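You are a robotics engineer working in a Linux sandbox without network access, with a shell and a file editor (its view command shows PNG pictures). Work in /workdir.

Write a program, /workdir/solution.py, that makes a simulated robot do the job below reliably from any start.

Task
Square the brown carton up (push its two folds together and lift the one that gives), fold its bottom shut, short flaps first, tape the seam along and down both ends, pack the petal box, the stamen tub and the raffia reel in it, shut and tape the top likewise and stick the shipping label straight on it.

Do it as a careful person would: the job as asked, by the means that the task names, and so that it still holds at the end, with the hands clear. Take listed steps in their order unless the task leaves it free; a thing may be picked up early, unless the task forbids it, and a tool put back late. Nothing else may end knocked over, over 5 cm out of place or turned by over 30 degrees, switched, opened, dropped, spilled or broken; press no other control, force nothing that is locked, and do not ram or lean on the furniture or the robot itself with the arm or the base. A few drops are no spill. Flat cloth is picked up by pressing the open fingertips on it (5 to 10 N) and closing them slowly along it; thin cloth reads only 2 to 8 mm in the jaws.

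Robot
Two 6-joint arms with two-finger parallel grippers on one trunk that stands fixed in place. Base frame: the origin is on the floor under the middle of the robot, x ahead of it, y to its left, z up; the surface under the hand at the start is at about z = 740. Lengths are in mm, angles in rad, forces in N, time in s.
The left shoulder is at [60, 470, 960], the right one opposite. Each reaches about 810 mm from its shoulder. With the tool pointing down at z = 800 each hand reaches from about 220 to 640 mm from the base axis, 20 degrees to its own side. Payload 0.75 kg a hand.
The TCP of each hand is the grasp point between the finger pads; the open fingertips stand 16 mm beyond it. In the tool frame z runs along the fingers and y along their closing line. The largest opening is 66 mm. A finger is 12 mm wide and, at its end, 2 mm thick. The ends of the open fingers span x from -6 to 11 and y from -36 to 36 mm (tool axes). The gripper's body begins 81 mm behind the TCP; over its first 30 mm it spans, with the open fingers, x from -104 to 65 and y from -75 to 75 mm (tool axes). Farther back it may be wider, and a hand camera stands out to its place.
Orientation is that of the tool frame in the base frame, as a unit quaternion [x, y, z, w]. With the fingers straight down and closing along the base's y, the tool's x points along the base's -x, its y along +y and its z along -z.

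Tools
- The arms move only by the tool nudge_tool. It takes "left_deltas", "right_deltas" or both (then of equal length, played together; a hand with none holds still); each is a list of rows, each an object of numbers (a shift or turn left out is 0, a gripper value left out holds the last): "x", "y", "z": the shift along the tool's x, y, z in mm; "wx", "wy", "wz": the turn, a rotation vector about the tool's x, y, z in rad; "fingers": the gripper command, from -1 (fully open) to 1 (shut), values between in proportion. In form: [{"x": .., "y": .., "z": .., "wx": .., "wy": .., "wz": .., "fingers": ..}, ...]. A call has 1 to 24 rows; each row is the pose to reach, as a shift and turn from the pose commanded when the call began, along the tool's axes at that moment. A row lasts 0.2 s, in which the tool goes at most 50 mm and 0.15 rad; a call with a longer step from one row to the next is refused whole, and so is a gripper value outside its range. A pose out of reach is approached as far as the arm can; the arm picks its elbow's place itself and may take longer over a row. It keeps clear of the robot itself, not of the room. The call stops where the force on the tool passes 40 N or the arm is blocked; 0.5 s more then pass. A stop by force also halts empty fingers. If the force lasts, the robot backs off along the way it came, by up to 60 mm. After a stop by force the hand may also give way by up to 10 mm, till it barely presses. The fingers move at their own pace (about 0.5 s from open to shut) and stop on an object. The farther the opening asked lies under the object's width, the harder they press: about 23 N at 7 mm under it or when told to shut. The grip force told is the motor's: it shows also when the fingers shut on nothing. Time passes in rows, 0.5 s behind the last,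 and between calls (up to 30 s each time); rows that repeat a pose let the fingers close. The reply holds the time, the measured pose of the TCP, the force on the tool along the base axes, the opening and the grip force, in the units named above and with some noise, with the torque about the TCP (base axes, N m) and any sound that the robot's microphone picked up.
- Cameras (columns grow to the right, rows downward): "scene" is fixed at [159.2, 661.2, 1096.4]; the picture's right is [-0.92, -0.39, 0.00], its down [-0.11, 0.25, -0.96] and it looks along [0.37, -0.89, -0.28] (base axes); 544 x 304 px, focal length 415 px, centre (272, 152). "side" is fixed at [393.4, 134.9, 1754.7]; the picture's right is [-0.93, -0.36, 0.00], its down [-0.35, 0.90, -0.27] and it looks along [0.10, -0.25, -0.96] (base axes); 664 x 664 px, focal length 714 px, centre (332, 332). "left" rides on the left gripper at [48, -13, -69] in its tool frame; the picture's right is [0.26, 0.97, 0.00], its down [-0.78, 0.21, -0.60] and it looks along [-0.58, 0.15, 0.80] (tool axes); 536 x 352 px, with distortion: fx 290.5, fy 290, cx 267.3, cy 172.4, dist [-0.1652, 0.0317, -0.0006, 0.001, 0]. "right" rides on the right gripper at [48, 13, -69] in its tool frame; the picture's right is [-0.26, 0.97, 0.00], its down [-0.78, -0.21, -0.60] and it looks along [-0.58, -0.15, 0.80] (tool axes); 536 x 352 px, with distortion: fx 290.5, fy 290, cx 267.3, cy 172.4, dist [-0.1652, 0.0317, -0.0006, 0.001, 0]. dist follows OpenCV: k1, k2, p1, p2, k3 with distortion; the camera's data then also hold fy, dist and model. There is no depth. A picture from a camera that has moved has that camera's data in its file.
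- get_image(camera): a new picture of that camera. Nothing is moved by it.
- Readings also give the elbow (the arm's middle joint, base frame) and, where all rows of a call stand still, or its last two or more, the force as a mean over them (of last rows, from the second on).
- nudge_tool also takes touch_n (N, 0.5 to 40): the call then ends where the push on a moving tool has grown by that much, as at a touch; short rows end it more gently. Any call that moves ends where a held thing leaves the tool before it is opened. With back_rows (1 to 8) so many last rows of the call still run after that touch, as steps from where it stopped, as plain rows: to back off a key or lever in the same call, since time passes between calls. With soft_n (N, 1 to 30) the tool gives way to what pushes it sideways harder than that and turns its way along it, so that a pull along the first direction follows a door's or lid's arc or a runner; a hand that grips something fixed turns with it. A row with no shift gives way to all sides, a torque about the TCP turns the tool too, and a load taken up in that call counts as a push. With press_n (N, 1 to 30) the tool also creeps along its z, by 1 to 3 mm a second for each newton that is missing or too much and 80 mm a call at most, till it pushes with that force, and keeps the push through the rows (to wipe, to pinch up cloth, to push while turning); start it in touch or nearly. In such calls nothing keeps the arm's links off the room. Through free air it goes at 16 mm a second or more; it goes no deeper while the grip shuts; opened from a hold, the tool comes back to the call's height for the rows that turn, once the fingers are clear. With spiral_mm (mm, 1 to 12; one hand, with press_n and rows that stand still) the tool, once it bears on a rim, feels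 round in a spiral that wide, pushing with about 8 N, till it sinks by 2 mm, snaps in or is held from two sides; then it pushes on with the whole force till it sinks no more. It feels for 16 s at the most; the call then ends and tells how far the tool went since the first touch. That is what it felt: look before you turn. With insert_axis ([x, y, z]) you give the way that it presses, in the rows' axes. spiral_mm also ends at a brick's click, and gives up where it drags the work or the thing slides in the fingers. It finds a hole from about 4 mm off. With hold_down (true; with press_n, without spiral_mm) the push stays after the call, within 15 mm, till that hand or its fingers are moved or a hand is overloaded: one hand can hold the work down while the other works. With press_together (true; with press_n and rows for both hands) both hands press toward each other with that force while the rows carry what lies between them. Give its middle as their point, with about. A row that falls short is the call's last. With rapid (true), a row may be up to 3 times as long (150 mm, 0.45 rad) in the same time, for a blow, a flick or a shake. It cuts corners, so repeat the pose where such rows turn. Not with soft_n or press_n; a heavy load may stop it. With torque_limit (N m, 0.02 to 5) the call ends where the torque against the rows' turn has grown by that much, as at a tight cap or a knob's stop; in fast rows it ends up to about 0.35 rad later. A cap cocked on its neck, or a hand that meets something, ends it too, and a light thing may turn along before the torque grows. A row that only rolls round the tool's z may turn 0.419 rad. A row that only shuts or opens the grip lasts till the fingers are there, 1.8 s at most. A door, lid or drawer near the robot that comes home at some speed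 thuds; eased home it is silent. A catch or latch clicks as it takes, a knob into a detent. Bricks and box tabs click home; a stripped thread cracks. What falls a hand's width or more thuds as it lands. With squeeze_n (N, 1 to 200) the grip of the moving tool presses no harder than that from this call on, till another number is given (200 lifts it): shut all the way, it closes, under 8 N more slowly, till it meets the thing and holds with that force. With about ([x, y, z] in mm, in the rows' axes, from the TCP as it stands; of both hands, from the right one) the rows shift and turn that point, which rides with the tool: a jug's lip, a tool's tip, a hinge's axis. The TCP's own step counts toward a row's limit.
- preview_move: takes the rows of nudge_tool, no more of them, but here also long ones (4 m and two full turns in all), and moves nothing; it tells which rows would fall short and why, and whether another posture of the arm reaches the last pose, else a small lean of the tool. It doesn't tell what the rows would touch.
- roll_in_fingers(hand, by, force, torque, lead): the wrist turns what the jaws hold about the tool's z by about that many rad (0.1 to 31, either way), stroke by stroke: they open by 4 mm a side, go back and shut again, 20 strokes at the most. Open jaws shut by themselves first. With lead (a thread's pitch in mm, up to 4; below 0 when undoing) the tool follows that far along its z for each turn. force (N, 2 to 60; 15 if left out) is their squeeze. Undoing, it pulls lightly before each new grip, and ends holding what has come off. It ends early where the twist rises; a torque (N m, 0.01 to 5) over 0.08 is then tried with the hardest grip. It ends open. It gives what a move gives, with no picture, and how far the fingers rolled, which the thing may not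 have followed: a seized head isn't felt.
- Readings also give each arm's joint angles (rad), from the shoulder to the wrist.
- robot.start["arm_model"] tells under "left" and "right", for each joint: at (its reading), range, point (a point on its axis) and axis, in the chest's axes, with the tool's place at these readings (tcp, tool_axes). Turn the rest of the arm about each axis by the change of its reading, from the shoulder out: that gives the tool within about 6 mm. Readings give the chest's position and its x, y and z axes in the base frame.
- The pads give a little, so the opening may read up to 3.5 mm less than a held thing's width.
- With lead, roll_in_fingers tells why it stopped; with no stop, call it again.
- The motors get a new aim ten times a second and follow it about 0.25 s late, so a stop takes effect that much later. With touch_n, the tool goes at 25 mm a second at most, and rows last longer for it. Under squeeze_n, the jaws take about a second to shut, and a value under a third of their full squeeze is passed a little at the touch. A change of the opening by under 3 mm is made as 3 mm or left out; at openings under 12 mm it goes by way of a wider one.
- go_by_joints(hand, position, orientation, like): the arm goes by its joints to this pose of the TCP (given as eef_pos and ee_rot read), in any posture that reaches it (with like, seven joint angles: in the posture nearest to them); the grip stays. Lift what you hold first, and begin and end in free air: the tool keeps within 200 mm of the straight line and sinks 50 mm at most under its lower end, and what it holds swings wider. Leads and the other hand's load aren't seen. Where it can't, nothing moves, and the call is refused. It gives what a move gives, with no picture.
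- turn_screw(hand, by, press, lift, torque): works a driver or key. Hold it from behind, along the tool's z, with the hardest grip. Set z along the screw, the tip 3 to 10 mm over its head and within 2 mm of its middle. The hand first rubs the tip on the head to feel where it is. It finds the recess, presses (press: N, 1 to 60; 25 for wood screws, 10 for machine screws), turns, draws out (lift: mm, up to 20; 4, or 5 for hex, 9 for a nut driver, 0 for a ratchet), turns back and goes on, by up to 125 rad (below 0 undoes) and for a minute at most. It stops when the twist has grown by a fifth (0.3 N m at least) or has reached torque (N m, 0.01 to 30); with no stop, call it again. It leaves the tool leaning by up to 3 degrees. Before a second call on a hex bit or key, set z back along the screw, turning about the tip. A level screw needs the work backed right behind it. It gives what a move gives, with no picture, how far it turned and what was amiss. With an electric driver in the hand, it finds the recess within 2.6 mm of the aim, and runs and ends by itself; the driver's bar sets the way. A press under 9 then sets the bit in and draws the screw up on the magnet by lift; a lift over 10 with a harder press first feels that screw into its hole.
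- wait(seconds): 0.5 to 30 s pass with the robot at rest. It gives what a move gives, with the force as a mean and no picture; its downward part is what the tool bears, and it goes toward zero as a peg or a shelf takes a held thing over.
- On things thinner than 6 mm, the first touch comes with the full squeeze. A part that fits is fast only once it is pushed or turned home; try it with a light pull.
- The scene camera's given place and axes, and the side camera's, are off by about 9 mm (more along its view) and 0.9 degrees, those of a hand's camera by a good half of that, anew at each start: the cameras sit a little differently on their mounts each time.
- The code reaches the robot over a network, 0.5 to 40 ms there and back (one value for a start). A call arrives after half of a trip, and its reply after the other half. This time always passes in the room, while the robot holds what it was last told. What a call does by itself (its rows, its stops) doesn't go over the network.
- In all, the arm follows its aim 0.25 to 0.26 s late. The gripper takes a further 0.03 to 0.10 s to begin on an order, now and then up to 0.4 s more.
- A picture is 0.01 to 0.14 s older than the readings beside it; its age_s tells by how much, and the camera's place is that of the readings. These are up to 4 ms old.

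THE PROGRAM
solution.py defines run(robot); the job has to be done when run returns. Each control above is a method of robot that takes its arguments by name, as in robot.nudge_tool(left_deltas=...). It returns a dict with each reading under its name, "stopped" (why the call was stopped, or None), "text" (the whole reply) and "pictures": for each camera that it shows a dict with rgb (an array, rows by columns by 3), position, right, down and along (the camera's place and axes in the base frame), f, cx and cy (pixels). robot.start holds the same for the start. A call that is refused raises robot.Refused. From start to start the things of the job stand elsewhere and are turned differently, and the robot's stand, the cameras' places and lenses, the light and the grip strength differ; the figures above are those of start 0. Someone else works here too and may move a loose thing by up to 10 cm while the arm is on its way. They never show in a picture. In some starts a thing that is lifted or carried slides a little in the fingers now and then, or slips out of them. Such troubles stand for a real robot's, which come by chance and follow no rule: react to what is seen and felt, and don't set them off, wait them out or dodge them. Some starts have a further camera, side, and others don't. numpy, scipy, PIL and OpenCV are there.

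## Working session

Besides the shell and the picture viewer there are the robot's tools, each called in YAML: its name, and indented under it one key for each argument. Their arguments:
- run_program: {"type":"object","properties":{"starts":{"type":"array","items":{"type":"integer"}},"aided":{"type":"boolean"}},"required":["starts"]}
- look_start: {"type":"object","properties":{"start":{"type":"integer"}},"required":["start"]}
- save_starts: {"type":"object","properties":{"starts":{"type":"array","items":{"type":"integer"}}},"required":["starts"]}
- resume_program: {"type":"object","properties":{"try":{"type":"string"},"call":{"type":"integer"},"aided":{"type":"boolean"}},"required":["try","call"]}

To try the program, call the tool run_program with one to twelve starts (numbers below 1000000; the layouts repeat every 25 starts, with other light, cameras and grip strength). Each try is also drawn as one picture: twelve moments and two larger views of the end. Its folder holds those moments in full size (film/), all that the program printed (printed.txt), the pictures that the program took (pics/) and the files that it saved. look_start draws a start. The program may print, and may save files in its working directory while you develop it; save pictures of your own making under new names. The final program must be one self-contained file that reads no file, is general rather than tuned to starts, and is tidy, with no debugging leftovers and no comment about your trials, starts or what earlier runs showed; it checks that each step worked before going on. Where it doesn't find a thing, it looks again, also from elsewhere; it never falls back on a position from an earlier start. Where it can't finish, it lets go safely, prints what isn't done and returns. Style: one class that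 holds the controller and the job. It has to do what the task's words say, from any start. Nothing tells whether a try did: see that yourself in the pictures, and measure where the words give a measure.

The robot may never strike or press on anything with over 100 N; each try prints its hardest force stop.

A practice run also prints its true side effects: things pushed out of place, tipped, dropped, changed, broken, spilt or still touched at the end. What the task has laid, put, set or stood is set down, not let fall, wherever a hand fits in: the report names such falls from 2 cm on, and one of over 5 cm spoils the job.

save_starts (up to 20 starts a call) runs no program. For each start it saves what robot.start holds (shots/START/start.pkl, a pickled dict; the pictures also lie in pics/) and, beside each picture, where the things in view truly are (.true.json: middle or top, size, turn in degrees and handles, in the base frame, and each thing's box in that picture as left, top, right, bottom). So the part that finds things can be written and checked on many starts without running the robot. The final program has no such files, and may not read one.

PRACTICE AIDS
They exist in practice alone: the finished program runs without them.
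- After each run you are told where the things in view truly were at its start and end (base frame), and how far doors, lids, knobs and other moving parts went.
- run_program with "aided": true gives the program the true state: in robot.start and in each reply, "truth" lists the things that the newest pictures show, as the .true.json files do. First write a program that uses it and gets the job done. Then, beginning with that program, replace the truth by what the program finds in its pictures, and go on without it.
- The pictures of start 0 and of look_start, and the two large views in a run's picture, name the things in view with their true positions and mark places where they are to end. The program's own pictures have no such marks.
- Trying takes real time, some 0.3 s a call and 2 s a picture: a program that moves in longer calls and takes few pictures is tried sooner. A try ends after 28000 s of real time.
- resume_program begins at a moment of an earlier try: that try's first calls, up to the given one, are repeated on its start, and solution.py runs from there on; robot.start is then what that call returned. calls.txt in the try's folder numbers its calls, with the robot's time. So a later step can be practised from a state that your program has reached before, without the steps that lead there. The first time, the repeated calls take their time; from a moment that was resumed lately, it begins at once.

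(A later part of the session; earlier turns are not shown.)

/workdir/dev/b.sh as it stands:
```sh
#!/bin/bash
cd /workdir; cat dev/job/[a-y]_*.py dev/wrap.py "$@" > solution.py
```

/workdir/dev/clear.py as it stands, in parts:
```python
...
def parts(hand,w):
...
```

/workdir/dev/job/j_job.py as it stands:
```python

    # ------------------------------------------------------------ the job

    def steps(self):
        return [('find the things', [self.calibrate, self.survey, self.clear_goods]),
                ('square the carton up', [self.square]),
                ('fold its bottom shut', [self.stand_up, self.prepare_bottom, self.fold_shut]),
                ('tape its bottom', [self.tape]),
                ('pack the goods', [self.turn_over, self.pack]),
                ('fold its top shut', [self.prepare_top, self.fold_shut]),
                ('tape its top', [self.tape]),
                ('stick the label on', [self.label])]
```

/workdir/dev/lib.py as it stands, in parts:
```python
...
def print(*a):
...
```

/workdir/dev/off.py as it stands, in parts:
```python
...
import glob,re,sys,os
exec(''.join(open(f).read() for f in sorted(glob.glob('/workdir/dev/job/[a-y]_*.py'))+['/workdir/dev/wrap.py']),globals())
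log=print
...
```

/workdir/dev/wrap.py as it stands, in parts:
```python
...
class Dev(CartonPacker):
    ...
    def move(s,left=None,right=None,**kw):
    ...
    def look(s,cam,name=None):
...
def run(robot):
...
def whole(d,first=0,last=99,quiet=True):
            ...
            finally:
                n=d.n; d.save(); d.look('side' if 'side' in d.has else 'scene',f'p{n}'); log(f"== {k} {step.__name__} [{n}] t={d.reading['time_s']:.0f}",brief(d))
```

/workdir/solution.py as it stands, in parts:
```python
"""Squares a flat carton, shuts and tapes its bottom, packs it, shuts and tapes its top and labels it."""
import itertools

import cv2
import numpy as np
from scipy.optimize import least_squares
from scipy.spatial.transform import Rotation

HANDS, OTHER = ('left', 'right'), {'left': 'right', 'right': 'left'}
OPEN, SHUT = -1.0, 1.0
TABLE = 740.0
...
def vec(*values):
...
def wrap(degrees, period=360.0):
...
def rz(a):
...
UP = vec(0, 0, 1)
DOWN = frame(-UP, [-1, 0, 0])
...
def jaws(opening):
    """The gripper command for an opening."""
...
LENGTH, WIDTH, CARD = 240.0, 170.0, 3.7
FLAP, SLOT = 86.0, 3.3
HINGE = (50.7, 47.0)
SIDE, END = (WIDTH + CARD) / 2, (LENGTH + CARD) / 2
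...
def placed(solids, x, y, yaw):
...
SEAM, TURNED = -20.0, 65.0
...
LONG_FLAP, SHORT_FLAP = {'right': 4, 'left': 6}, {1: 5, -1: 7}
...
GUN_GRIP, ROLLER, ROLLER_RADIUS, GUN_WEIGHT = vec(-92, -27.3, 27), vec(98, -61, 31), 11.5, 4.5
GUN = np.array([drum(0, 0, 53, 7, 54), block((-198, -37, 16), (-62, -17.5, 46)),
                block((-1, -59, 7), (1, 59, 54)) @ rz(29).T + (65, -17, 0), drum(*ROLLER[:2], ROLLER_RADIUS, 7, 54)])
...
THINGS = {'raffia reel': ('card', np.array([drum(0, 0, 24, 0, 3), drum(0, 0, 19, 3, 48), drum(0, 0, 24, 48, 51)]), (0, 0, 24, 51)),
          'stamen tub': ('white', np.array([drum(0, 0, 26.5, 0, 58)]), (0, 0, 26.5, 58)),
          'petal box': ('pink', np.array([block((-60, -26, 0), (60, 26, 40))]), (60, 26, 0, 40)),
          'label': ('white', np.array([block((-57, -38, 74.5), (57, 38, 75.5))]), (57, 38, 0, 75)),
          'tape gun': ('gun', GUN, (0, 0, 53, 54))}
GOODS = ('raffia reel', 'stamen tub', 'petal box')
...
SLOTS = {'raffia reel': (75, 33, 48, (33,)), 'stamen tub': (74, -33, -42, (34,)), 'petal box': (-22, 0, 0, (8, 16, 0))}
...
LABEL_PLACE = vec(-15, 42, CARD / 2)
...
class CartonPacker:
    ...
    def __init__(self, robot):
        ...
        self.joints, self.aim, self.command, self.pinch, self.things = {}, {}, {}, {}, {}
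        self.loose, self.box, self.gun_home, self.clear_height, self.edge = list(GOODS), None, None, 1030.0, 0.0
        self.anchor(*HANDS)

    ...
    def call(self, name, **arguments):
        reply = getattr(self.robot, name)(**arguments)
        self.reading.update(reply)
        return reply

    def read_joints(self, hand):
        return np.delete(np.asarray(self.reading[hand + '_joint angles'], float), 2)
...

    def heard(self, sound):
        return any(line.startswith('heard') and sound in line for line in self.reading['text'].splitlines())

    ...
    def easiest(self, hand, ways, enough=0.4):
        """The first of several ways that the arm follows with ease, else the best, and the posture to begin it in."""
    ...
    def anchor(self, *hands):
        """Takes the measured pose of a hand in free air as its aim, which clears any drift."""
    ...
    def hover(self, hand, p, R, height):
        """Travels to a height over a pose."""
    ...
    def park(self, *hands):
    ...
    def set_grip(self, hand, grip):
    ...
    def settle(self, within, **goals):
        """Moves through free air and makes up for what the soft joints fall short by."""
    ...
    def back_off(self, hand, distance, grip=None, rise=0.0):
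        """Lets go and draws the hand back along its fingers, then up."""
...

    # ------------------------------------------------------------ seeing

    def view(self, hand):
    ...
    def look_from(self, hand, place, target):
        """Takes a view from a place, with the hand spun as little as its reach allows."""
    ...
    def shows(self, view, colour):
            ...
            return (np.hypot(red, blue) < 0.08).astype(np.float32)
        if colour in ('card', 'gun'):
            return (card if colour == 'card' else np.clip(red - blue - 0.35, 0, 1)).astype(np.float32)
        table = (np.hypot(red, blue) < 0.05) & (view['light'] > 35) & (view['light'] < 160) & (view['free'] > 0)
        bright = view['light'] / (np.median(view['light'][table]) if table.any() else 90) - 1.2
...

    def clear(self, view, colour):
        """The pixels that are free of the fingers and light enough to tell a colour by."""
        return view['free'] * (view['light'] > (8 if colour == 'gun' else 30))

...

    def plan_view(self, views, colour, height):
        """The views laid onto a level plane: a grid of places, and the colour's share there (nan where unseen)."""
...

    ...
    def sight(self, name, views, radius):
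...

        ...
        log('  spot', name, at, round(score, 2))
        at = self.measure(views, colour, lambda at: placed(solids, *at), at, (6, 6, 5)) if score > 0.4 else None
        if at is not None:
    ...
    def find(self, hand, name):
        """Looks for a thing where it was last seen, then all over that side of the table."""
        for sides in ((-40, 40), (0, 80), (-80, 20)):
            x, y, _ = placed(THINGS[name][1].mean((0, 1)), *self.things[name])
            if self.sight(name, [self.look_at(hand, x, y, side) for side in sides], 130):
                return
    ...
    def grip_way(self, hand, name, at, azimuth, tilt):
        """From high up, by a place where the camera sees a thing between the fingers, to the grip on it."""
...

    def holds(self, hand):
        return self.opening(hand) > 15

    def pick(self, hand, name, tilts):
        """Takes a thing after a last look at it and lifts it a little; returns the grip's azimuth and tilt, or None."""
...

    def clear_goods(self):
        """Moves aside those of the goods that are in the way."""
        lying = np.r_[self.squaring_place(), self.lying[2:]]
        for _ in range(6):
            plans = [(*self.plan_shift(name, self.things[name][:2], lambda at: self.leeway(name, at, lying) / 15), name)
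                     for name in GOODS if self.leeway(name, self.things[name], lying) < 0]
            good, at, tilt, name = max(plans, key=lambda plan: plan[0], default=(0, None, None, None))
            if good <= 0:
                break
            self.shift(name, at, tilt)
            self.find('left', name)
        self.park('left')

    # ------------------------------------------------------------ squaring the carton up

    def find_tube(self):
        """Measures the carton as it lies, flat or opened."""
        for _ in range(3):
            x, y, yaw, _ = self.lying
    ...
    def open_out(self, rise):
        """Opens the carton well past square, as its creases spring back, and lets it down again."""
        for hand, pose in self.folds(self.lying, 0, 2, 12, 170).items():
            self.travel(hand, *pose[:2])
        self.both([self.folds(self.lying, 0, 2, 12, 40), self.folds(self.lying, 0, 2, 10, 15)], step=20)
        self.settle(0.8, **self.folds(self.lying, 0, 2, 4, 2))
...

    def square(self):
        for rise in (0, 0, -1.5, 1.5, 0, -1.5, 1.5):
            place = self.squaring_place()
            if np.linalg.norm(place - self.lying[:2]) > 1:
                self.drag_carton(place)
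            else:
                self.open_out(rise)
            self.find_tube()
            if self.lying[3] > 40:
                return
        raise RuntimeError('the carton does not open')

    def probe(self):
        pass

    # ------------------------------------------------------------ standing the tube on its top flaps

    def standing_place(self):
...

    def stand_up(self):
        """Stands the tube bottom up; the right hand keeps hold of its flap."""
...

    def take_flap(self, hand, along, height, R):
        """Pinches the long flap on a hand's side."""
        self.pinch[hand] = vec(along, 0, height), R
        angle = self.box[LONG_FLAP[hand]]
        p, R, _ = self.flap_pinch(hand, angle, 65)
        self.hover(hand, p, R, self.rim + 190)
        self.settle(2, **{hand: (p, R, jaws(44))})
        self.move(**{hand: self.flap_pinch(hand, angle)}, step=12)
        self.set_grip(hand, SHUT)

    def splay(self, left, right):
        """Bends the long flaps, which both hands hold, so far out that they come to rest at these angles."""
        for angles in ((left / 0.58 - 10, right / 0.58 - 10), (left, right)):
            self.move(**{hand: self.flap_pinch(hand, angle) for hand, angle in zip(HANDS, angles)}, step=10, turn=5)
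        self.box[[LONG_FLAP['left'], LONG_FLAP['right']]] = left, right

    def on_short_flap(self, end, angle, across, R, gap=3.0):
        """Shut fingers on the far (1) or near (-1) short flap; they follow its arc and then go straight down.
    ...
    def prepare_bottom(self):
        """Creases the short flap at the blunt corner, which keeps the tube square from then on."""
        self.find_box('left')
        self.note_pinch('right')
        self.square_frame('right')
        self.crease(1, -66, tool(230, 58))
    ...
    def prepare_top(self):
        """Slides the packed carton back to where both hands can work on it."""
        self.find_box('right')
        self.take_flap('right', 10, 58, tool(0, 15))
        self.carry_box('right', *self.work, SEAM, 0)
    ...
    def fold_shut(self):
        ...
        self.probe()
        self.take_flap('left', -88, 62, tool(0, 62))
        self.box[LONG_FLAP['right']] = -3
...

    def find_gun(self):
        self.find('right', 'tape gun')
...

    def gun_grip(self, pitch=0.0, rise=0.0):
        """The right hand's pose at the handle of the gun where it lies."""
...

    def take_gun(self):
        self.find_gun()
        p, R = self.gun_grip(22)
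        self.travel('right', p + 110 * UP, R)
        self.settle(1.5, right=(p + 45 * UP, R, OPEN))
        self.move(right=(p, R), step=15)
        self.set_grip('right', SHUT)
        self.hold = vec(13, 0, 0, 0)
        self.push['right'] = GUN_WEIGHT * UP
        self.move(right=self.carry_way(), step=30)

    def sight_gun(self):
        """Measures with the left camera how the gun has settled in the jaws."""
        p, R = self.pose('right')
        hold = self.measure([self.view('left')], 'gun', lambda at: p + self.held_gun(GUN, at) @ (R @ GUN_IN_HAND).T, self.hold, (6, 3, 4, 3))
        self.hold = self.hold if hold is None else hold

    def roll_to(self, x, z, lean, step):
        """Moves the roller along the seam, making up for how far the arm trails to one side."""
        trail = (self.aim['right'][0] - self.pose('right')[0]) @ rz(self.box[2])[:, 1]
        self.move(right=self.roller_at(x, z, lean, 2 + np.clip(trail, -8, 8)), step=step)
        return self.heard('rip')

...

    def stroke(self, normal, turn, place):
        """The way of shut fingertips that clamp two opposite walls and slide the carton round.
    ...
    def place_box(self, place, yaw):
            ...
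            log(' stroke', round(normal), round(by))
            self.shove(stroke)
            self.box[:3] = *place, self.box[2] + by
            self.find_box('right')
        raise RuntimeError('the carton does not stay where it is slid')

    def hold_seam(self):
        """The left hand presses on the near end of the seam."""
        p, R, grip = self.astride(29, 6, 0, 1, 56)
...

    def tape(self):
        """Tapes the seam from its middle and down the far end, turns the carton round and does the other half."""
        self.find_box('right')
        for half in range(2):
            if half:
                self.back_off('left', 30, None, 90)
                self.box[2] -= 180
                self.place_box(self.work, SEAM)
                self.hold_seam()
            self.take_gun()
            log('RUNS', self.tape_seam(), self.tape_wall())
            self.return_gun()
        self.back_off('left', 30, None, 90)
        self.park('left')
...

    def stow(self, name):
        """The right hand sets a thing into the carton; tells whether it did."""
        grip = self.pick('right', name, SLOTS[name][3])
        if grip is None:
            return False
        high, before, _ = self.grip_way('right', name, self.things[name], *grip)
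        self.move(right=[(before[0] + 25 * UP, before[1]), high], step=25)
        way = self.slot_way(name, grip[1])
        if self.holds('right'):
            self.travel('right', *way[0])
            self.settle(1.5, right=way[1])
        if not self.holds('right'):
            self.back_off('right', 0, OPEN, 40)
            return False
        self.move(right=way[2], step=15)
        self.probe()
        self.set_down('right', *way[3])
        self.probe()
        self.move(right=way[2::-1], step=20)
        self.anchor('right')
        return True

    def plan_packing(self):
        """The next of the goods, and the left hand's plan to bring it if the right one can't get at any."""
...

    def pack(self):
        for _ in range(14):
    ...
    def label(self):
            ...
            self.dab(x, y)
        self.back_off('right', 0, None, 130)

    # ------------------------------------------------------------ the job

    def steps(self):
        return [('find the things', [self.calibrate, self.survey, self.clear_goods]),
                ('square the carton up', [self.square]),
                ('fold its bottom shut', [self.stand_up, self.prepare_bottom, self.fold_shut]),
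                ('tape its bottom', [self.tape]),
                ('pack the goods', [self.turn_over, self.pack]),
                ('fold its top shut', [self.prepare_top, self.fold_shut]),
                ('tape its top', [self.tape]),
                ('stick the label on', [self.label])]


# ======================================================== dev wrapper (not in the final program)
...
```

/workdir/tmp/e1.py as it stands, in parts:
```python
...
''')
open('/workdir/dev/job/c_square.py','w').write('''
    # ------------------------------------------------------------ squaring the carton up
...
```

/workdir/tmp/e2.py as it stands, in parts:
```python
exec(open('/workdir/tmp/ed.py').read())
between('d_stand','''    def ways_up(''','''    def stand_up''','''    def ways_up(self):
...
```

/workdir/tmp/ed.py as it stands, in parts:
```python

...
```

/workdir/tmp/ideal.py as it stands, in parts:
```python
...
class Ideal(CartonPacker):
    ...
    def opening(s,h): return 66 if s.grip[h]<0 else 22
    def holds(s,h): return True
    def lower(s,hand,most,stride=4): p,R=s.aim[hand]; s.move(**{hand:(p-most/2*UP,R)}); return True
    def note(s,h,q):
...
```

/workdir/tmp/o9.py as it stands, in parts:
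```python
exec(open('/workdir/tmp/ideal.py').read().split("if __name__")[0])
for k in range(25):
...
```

View /workdir/tmp/a.png

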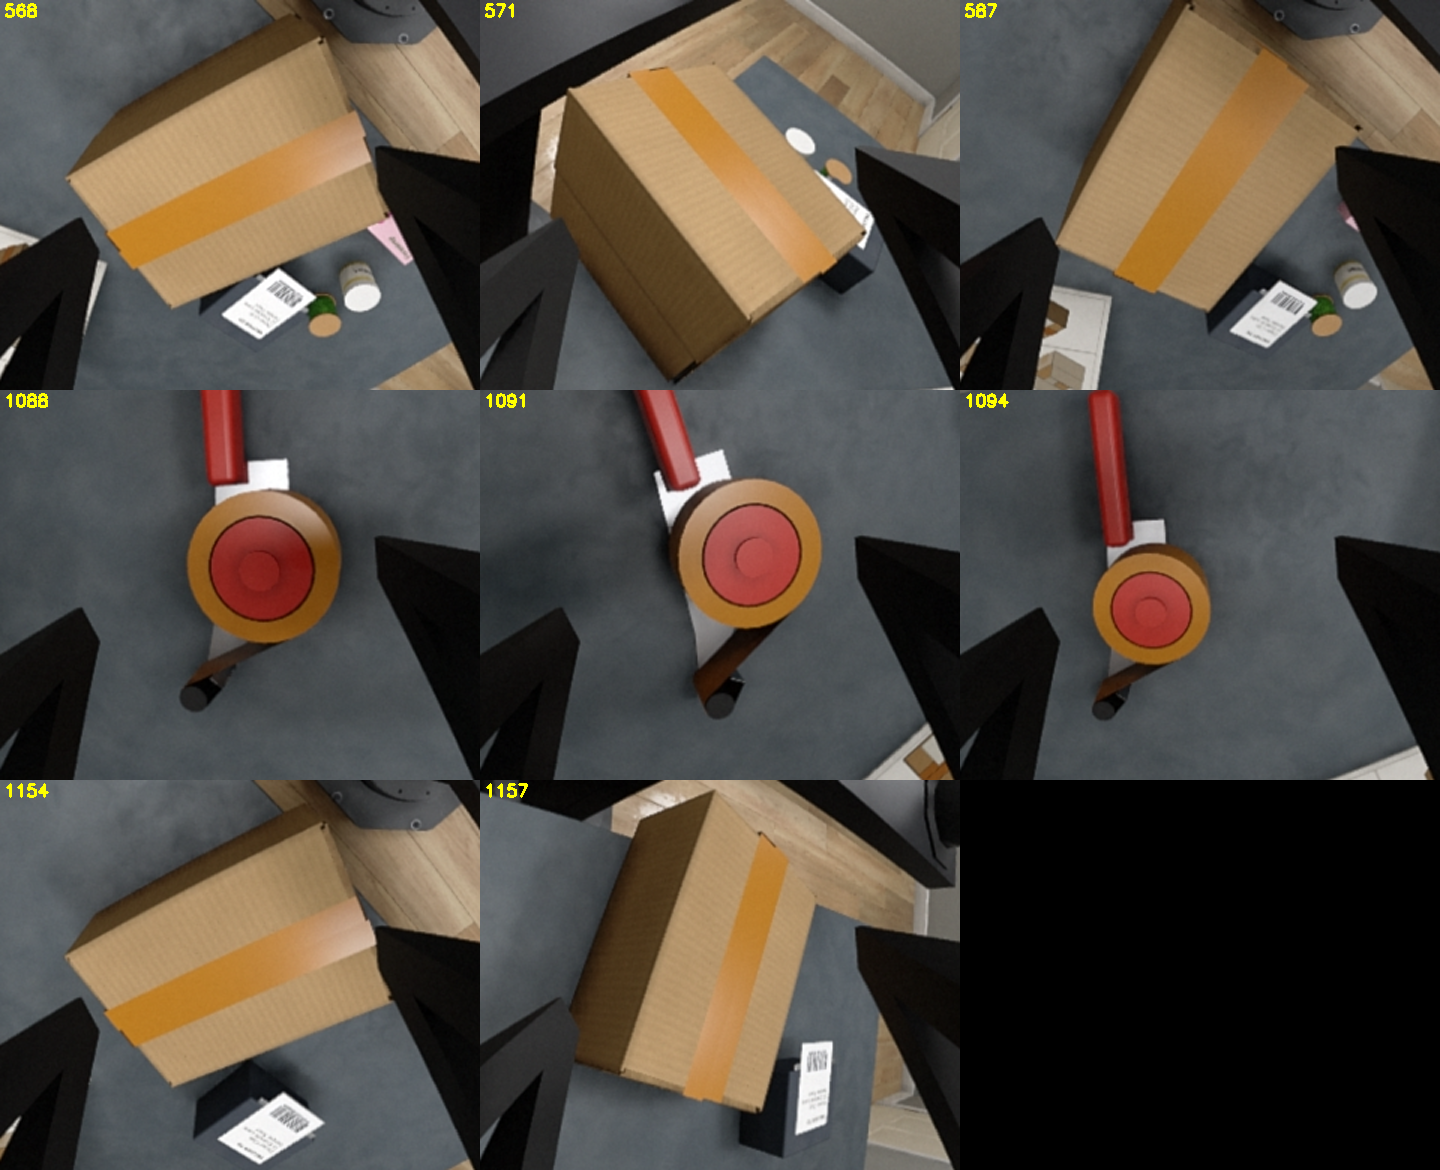

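```bash
cd /workdir; cp -r dev/job tmp/job_121; python3 - <<'E'
exec(open('/workdir/tmp/ed.py').read())
# ---- colours
sub('b_core',"""        if colour in ('card', 'gun'):
            return (card if colour == 'card' else np.clip(red - blue - 0.35, 0, 1)).astype(np.float32)
""","""        warm = {'card': card, 'warm': (red - blue) / 0.8, 'vivid': red - blue - 0.35}
        if colour in warm:
            return np.clip(warm[colour], 0, 1).astype(np.float32)
""")
sub('b_core',"(8 if colour == 'gun' else 30)","(8 if colour in ('warm', 'vivid') else 30)")
sub('b_core',"'tape gun': ('gun', GUN","'tape gun': ('warm', GUN")
sub('f_tape',"[self.view('left')], 'gun',","[self.view('left')], 'vivid',")
sub('c_goods',"""        at = self.measure(views, colour, lambda at: placed(solids, *at), at, (6, 6, 5)) if score > 0.4 else None""",
"""        guesses = [at, np.r_[at[:2], last[2]]]
        at = self.measure(views, colour, lambda at: placed(solids, *at), guesses, (6, 6, 5)) if score > 0.4 else None""")
sub('c_goods',"""            x, y, _ = placed(THINGS[name][1].mean((0, 1)), *self.things[name])
""","""            solids = THINGS[name][1]
            x, y, _ = placed((solids.min((0, 1)) + solids.max((0, 1))) / 2, *self.things[name])
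""")
# ---- refusals, retries
sub('b_core',"""        reply = getattr(self.robot, name)(**arguments)
""","""        try:
            reply = getattr(self.robot, name)(**arguments)
        except self.robot.Refused as why:
            raise RuntimeError(f'the robot refused a move ({why})') from why
""")
sub('b_core',"""    def heard(self, sound):""","""    def holds(self, hand, thinnest=15.0):
        return self.grip[hand] == SHUT and self.opening(hand) > thinnest

    def heard(self, sound):""")
sub('c_goods',"""    def holds(self, hand):
        return self.opening(hand) > 15

""","")
sub('b_core',"""    # ------------------------------------------------------------ seeing
""","""    def let_go(self, *hands):
        \"\"\"After a mishap: sets down what the hands hold and takes them away.\"\"\"
        for hand in hands:
            self.push[hand] = np.zeros(3)
            self.anchor(hand)
            with contextlib.suppress(RuntimeError):
                if hand == 'right' and self.holds(hand) and not self.holds(hand, 35):
                    self.move(right=(self.aim[hand][0] + 40 * UP,))
                    self.return_gun()
                elif self.holds(hand, 1):
                    self.lower(hand, self.aim[hand][0][2] - TABLE, 8)
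            with contextlib.suppress(RuntimeError):
                self.back_off(hand, 50, jaws(min(self.opening(hand) + 14, 66)), max(self.clear_height - self.aim[hand][0][2], 20))
        for hand in hands:
            with contextlib.suppress(RuntimeError):
                self.park(hand)

    def persist(self, step, look=None, hands=HANDS, tries=3):
        \"\"\"Runs a step; after a mishap the hands let go, there is a new look, and it is begun again.\"\"\"
        for _ in range(tries - 1):
            try:
                return step()
            except RuntimeError as why:
                log('MISHAP', why, [f.name for f in traceback.extract_tb(why.__traceback__)[1:]])
                self.probe()
                self.let_go(*hands)
                if look:
                    look()
        return step()

    # ------------------------------------------------------------ seeing
""")
sub('a_geom','import itertools\n','import contextlib\nimport itertools\n')
sub('a_geom','from scipy.optimize import least_squares\n','')
sub('b_core',"""    def plan_view(self""","""    def unmoved(self, hands, colour, model, last, spread):
        \"\"\"A last look from where the hands are; tells whether a thing is still where it was measured.\"\"\"
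        at = self.measure([self.view(hand) for hand in hands], colour, model, last, spread)
        log(' last look', colour, None if at is None else at - last)
        return at is not None and np.linalg.norm((at - last)[:2]) < 14 and abs(at[2] - last[2]) < 5

    def plan_view(self""")
# ---- goods
between('c_goods','    def clear_goods(self):',None,'''    def clear_goods(self):
        """Moves aside those of the goods that are in the way."""
        lying = np.r_[self.squaring_place(), self.lying[2:]]
        for _ in range(6):
            plans = [(*self.plan_shift(name, self.things[name][:2], lambda at: self.leeway(name, at, lying) / 15), name)
                     for name in GOODS if self.leeway(name, self.things[name], lying) < 0]
            good, at, tilt, name = max(plans, key=lambda plan: plan[0], default=(0, None, None, None))
            if good <= 0:
                break
            self.shift(name, at, tilt)
            self.find('left', name)
        self.park('left')

    def find_goods(self):
        self.park('right')
        for name in self.loose:
            self.find('left', name)
''')
between('h_pack','    def pack(self):',None,'''    def pack_next(self):
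        self.find_goods()
        name, plan = self.plan_packing()
        if plan:
            self.shift(name, *plan)
        else:
            self.park('left')
            self.find_box('right')
            self.stow(name)

    def pack(self):
        for _ in range(14):
            self.persist(self.pack_next)
            if not self.loose:
                return
        raise RuntimeError('the goods could not be packed')
''')
between('h_pack','    def stow(self','    def plan_packing','''    def stow(self, name):
        """The right hand sets a thing into the carton."""
        grip = self.pick('right', name, SLOTS[name][3])
        if grip is None:
            return
        high, before, _ = self.grip_way('right', name, self.things[name], *grip)
        self.move(right=[(before[0] + 25 * UP, before[1]), high], step=25)
        way = self.slot_way(name, grip[1])
        if self.holds('right'):
            self.travel('right', *way[0])
            self.settle(1.5, right=way[1])
        if not self.holds('right'):
            raise RuntimeError(f'the {name} slipped out of the fingers')
        self.move(right=way[2], step=15)
        self.probe()
        self.loose.remove(name)
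        self.set_down('right', *way[3])
        self.probe()
        self.move(right=way[2::-1], step=20)
        self.anchor('right')

''')
# ---- squaring
sub('c_square',"""        for hand, pose in self.folds(self.lying, 0, 2, 12, 170).items():
            self.travel(hand, *pose[:2])
""","")
between('c_square','    def square(self):','    def probe','''    def square(self):
        for attempt, rise in enumerate((0, 0, 0, -1.5, 1.5, 0, -1.5, 1.5)):
            place = self.squaring_place()
            if np.linalg.norm(place - self.lying[:2]) > 1:
                self.drag_carton(place)
            else:
                for hand, pose in self.folds(self.lying, 0, 2, 12, 170).items():
                    self.set_grip(hand, OPEN)
                    self.travel(hand, *pose[:2])
                if self.unmoved(HANDS, 'card', lying_solids, self.lying, (30, 30, 10, 1)) or attempt > 2:
                    self.open_out(rise)
            self.find_tube()
            if self.lying[3] > 40:
                return
        raise RuntimeError('the carton does not open')

''')
# ---- standing up
between('d_stand','    def stand_up(self):','    def lower(','''    def take_tube(self):
        """The right hand pinches the lying tube's upper flap; returns the rest of its way."""
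        for attempt in range(4):
            way, posture = self.easiest('right', self.ways_up())
            self.park('left')
            self.set_grip('right', OPEN)
            self.travel('right', *way[0], posture)
            if self.unmoved(['right'], 'card', lying_solids, self.lying, (30, 30, 10, 3)) or attempt:
                self.settle(2, right=way[1])
                self.move(right=way[2], step=12)
                (p, R), rise = way[2], way[3][0] - way[2][0]
                slack = 50 * np.tan(np.arcsin(-R[2, 2]))
                self.set_grip('right', jaws(CARD + slack + 4))
                self.move(right=[(p + share * rise, R, jaws(CARD + (1 - share) * slack)) for share in (0.15, 0.4)], step=5)
                self.set_grip('right', SHUT)
                if self.holds('right', 1):
                    return way[3:-2]
                self.move(right=[(None, None, OPEN)] * 3 + [way[1], way[0]], step=20)
            self.find_tube()
        raise RuntimeError('the carton\\'s flap is not to be had')

    def stand_up(self):
        """Stands the tube bottom up; the right hand keeps hold of its flap."""
        self.rim = TABLE + FLAP + 2 * HINGE[0]
        self.box = vec(*self.standing_place(), TURNED, 74, 0, 0, 0, 0)
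        self.move(right=self.take_tube(), step=18, turn=5)
        self.anchor('right')
        self.probe()
        if not (self.holds('right', 1) and self.lower('right', 40)):
            raise RuntimeError('the carton does not stand')
        self.probe()

''')
between('e_close','    def take_flap(self','    def on_short_flap','''    def take_flap(self, hand, along, height, R):
        """Pinches the long flap on a hand's side."""
        for _ in range(3):
            self.find_box(hand)
            self.pinch[hand] = vec(along, 0, height), R
            angle = self.box[LONG_FLAP[hand]]
            p, axes, _ = self.flap_pinch(hand, angle, 65)
            self.hover(hand, p, axes, self.rim + 190)
            self.settle(2, **{hand: (p, axes, jaws(44))})
            self.move(**{hand: self.flap_pinch(hand, angle)}, step=12)
            self.set_grip(hand, SHUT)
            if self.holds(hand, 1):
                return
            self.back_off(hand, 65, jaws(44), 90)
        raise RuntimeError('a long flap is not to be had')

''')
sub('e_close',"""        self.find_box('right')
        self.take_flap('right'""","""        self.take_flap('right'""")
sub('e_close',"""        self.find_box('left')
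        self.probe()
        self.take_flap('left'""","""        self.take_flap('left'""")
# ---- taping
between('f_tape','    def find_gun(self):','    def gun_grip','')
between('f_tape','    def take_gun(self):','    def sight_gun','''    def take_gun(self):
        """The right hand takes the gun by its handle and brings it over the carton."""
        for attempt in range(3):
            self.find('right', 'tape gun')
            self.gun = self.things['tape gun']
            p, R = self.gun_grip(22)
            self.travel('right', p + 110 * UP, R)
            if self.unmoved(['right'], 'warm', lambda at: placed(GUN, *at), self.gun, (10, 10, 5)):
                break
        if self.gun_home is None or (self.gun_at_home and np.linalg.norm(self.gun - self.gun_home) > 25):
            self.gun_home = self.gun
        self.settle(1.5, right=(p + 45 * UP, R, OPEN))
        self.move(right=(p, R), step=15)
        self.set_grip('right', SHUT)
        self.hold, self.gun_at_home = vec(13, 0, 0, 0), False
        if self.holds('right'):
            self.push['right'] = GUN_WEIGHT * UP
            self.move(right=self.carry_way(), step=30)
        if not self.holds('right'):
            raise RuntimeError('the tape gun is not in the fingers')

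''')
sub('b_core',"""        self.loose, self.box, self.gun_home, self.clear_height, self.edge = list(GOODS), None, None, 1030.0, 0.0
""","""        self.loose, self.box, self.clear_height, self.edge = list(GOODS), None, 1030.0, 0.0
        self.gun_home, self.gun_at_home = None, True
""")
between('f_tape','    def roll_to(self','    def stroke(','''    def roll_to(self, x, z, lean, step, y=2.0):
        """Moves the roller along the seam, making up for how far the arm trails to one side; tells whether tape ran."""
        trail = (self.aim['right'][0] - self.pose('right')[0]) @ rz(self.box[2])[:, 1]
        self.move(right=self.roller_at(x, z, lean, y + np.clip(trail, -8, 8)), step=step)
        return self.heard('rip')

    def tape_seam(self):
        """Rolls the tape on from the middle of the seam to its far end; tells whether it was heard to run all the way.

        Where it falls silent, the roller goes back and bears down harder or a little to one side.
        """
        top, taped = CARD / 2 + ROLLER_RADIUS + 2, -45
        self.settle(2, right=self.roller_at(-12, top + 14, 12))
        self.sight_gun()
        self.gprobe()
        for depth, y in ((0, 2), (3, 2), (6, 2), (6, 9), (6, -5), (9, 2), (9, 9), (9, -5), (12, 2)):
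            self.settle(2, right=self.roller_at(max(taped, -12), top + 8, 12, y))
            self.push['right'] = (GUN_WEIGHT - 9) * UP
            for x in range(max(taped, -12), 121, 11):
                if self.roll_to(x, top - depth, 12, 6, y):
                    taped = x
                elif x - taped >= 33:
                    break
                if x in (-12, 32, 98):
                    self.sight_gun()
            self.gprobe()
            log(' taped', depth, y, taped)
            self.push['right'] = GUN_WEIGHT * UP
            if taped >= 98:
                return True
            self.move(right=self.roller_at(x, top + 10, 12, y), step=8)
        return False

    def tape_wall(self):
        """Hooks the roller over the far end and draws it against the wall, harder and harder as the gun gives way.

        Returns on how many of the three stretches the tape was heard to run.
        """
        wall, depth, runs = END + CARD / 2 + ROLLER_RADIUS, 17, 0
        self.move(right=self.roller_at(wall + 8, 22, 18), step=12)
        self.settle(2, right=self.roller_at(wall + 8, -6, 18, 2))
        widest = self.opening('right') + 3.5
        for z, lean in ((-6, 18), (-25, 12), (-44, 5)):
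            for _ in range(5):
                depth += 8 * (self.opening('right') < widest)
                if self.roll_to(wall - depth, z, lean, 10):
                    runs += 1
                    break
            self.gprobe()
        self.move(right=[self.roller_at(wall + 5, -40, 8), self.roller_at(wall + 5, 45, 12, -40)], step=15)
        log(' wall', runs, depth)
        return runs

    def return_gun(self):
        self.gun = self.gun_home - self.hold[0] * rz(self.gun_home[2])[:, 0]
        way = self.carry_way()
        nearest = np.argmin([np.linalg.norm(p - self.aim['right'][0]) for p, *_ in way])
        self.move(right=way[nearest::-1], step=30)
        self.push['right'] = np.zeros(3)
        self.move(right=self.gun_grip(22, 2), step=12)
        self.back_off('right', 0, OPEN, 120)
        self.gun_at_home = True

    def tape_half(self):
        """Tapes from the middle of the seam down its far end, with a fresh grip on the gun if one pass won't do."""
        seam, wall = False, 0
        for attempt in range(4):
            try:
                self.take_gun()
                if seam:
                    self.settle(2, right=self.roller_at(90, 30, 12))
                    self.sight_gun()
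                seam = seam or self.tape_seam()
                wall = max(wall, self.tape_wall())
                self.return_gun()
            except RuntimeError as why:
                log('MISHAP', why, [f.name for f in traceback.extract_tb(why.__traceback__)[1:]])
                self.gprobe()
                self.let_go('right')
            if seam and self.gun_at_home and wall >= 3 - min(attempt, 1):
                return
        raise RuntimeError('the tape does not stick')

''')
between('f_tape','    def tape(self):',None,'''    def tape(self):
        """Tapes the seam from its middle and down the far end, turns the carton round and does the other half."""
        self.find_box('right')
        self.tape_half()
        self.back_off('left', 30, None, 90)
        self.box[2] -= 180
        self.place_box(self.work, SEAM)
        self.hold_seam()
        self.tape_half()
        self.back_off('left', 30, None, 90)
        self.park('left')
        self.find_box('right')
''')
sub('f_tape',"""            self.shove(stroke)
            self.box[:3] = *place, self.box[2] + by
""","""            try:
                self.shove(stroke)
                self.box[:3] = *place, self.box[2] + by
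            except RuntimeError as why:
                log('MISHAP', why, [f.name for f in traceback.extract_tb(why.__traceback__)[1:]])
                self.let_go(*HANDS)
""")
# ---- label
sub('i_label',"""        self.back_off('right', 0, None, 130)
""","""        self.back_off('right', 0, None, 130)
        self.park('right')
        self.check_label()

    def check_label(self):
        \"\"\"Makes sure that the label lies on the carton's top, in line with its edges.\"\"\"
        middle, solids = self.on_box(LABEL_PLACE, DOWN)[0], THINGS['label'][1] - 75 * UP
        views = [self.look_from('left', middle + place, middle) for place in (vec(-90, 90, 240), vec(-20, 170, 220))]
        self.park('left')
        at = self.measure(views, 'white', lambda at: middle[2] * UP + vec(*at[:2], 0) + solids @ rz(at[2]).T,
                          np.r_[middle[:2], self.box[2]], (15, 15, 8))
        log(' label', None if at is None else at - np.r_[middle[:2], self.box[2]])
        if at is None or abs(at[2] - self.box[2]) > 8:
            raise RuntimeError('the label does not lie straight on the carton')
""")
open('/workdir/dev/job/j_job.py','w').write('''
    # ------------------------------------------------------------ the job

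    def steps(self):
        """The job's steps, each with its parts."""
        def again(step, look=None):
            return functools.partial(self.persist, step, look)

        return [('find the things', [again(self.calibrate), again(self.survey), again(self.clear_goods, self.find_goods)]),
                ('square the carton up', [again(self.square, self.find_tube)]),
                ('fold its bottom shut', [again(self.stand_up, self.find_tube), self.prepare_bottom, self.fold_shut]),
                ('tape its bottom', [self.tape]),
                ('pack the goods', [self.turn_over, self.pack]),
                ('fold its top shut', [again(self.prepare_top), self.fold_shut]),
                ('tape its top', [self.tape]),
                ('stick the label on', [again(self.label)])]

    def do_job(self):
        steps = self.steps()
        try:
            while steps:
                for part in steps[0][1]:
                    part()
                steps.pop(0)
        except RuntimeError as why:
            self.let_go(*HANDS)
            print(f'Stopped because {why}. Not done: {", ".join(name for name, _ in steps)}.')
''')
sub('a_geom','import itertools\n','import functools\nimport itertools\n')
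s=open('/workdir/dev/wrap.py').read()
s=s.replace("{step.__name__}","{(step.args[0] if hasattr(step,'args') else step).__name__}")
open('/workdir/dev/wrap.py','w').write(s)
s=open('/workdir/tmp/ideal.py').read()
s=s.replace("def holds(s,h): return True","def holds(s,h,t=0): return True\n    def persist(s,step,*a,**k): return step()\n    def heard(s,x): return True\n    def let_go(s,*h): raise")
open('/workdir/tmp/ideal.py','w').write(s)
E
cat > dev/all.py <<'E'
def main(robot):
    whole(Dev(robot),quiet=False)
E
time python3 tmp/ideal.py 1 | cut -c1-250; bash dev/b.sh dev/all.py; python3 -m pyflakes solution.py 2>&1 | head
```

```text
0 446,-135 672,-559,-13
1 410,-135 626,-611,0
2 410,-135 545,-615,0
3 446,-135 604,-555,0
4 410,-135 591,-591,0
5 410,-135 562,-616,-14
6 450,-135 609,-599,0
7 410,-135 514,-539,-7
8 410,-135 505,-596,0
9 410,-135 543,-436,0
10 410,-135 554,-504,0
11 450,-135 626,-450,0
12 410,-135 586,-481,0
13 410,-135 594,-489,0
14 410,-135 557,-556,0
15 450,-135 610,-605,0
16 410,-135 513,-609,0
17 450,-135 617,-546,0
18 410,-135 498,-618,0
19 410,-135 495,-565,0
20 410,-135 599,-601,0
21 410,-135 509,-542,10
22 410,-135 504,-404,0
23 450,-135 641,-594,0
24 410,-135 545,-507,0
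python3.13: No module named pyflakes
real	1m19.284s
user	1m19.245s
sys	0m0.096s
```

```bash
cd /workdir
bash dev/b.sh dev/all.py; python3 -c "import ast;ast.parse(open('solution.py').read())" && echo built
```

```text
built
```

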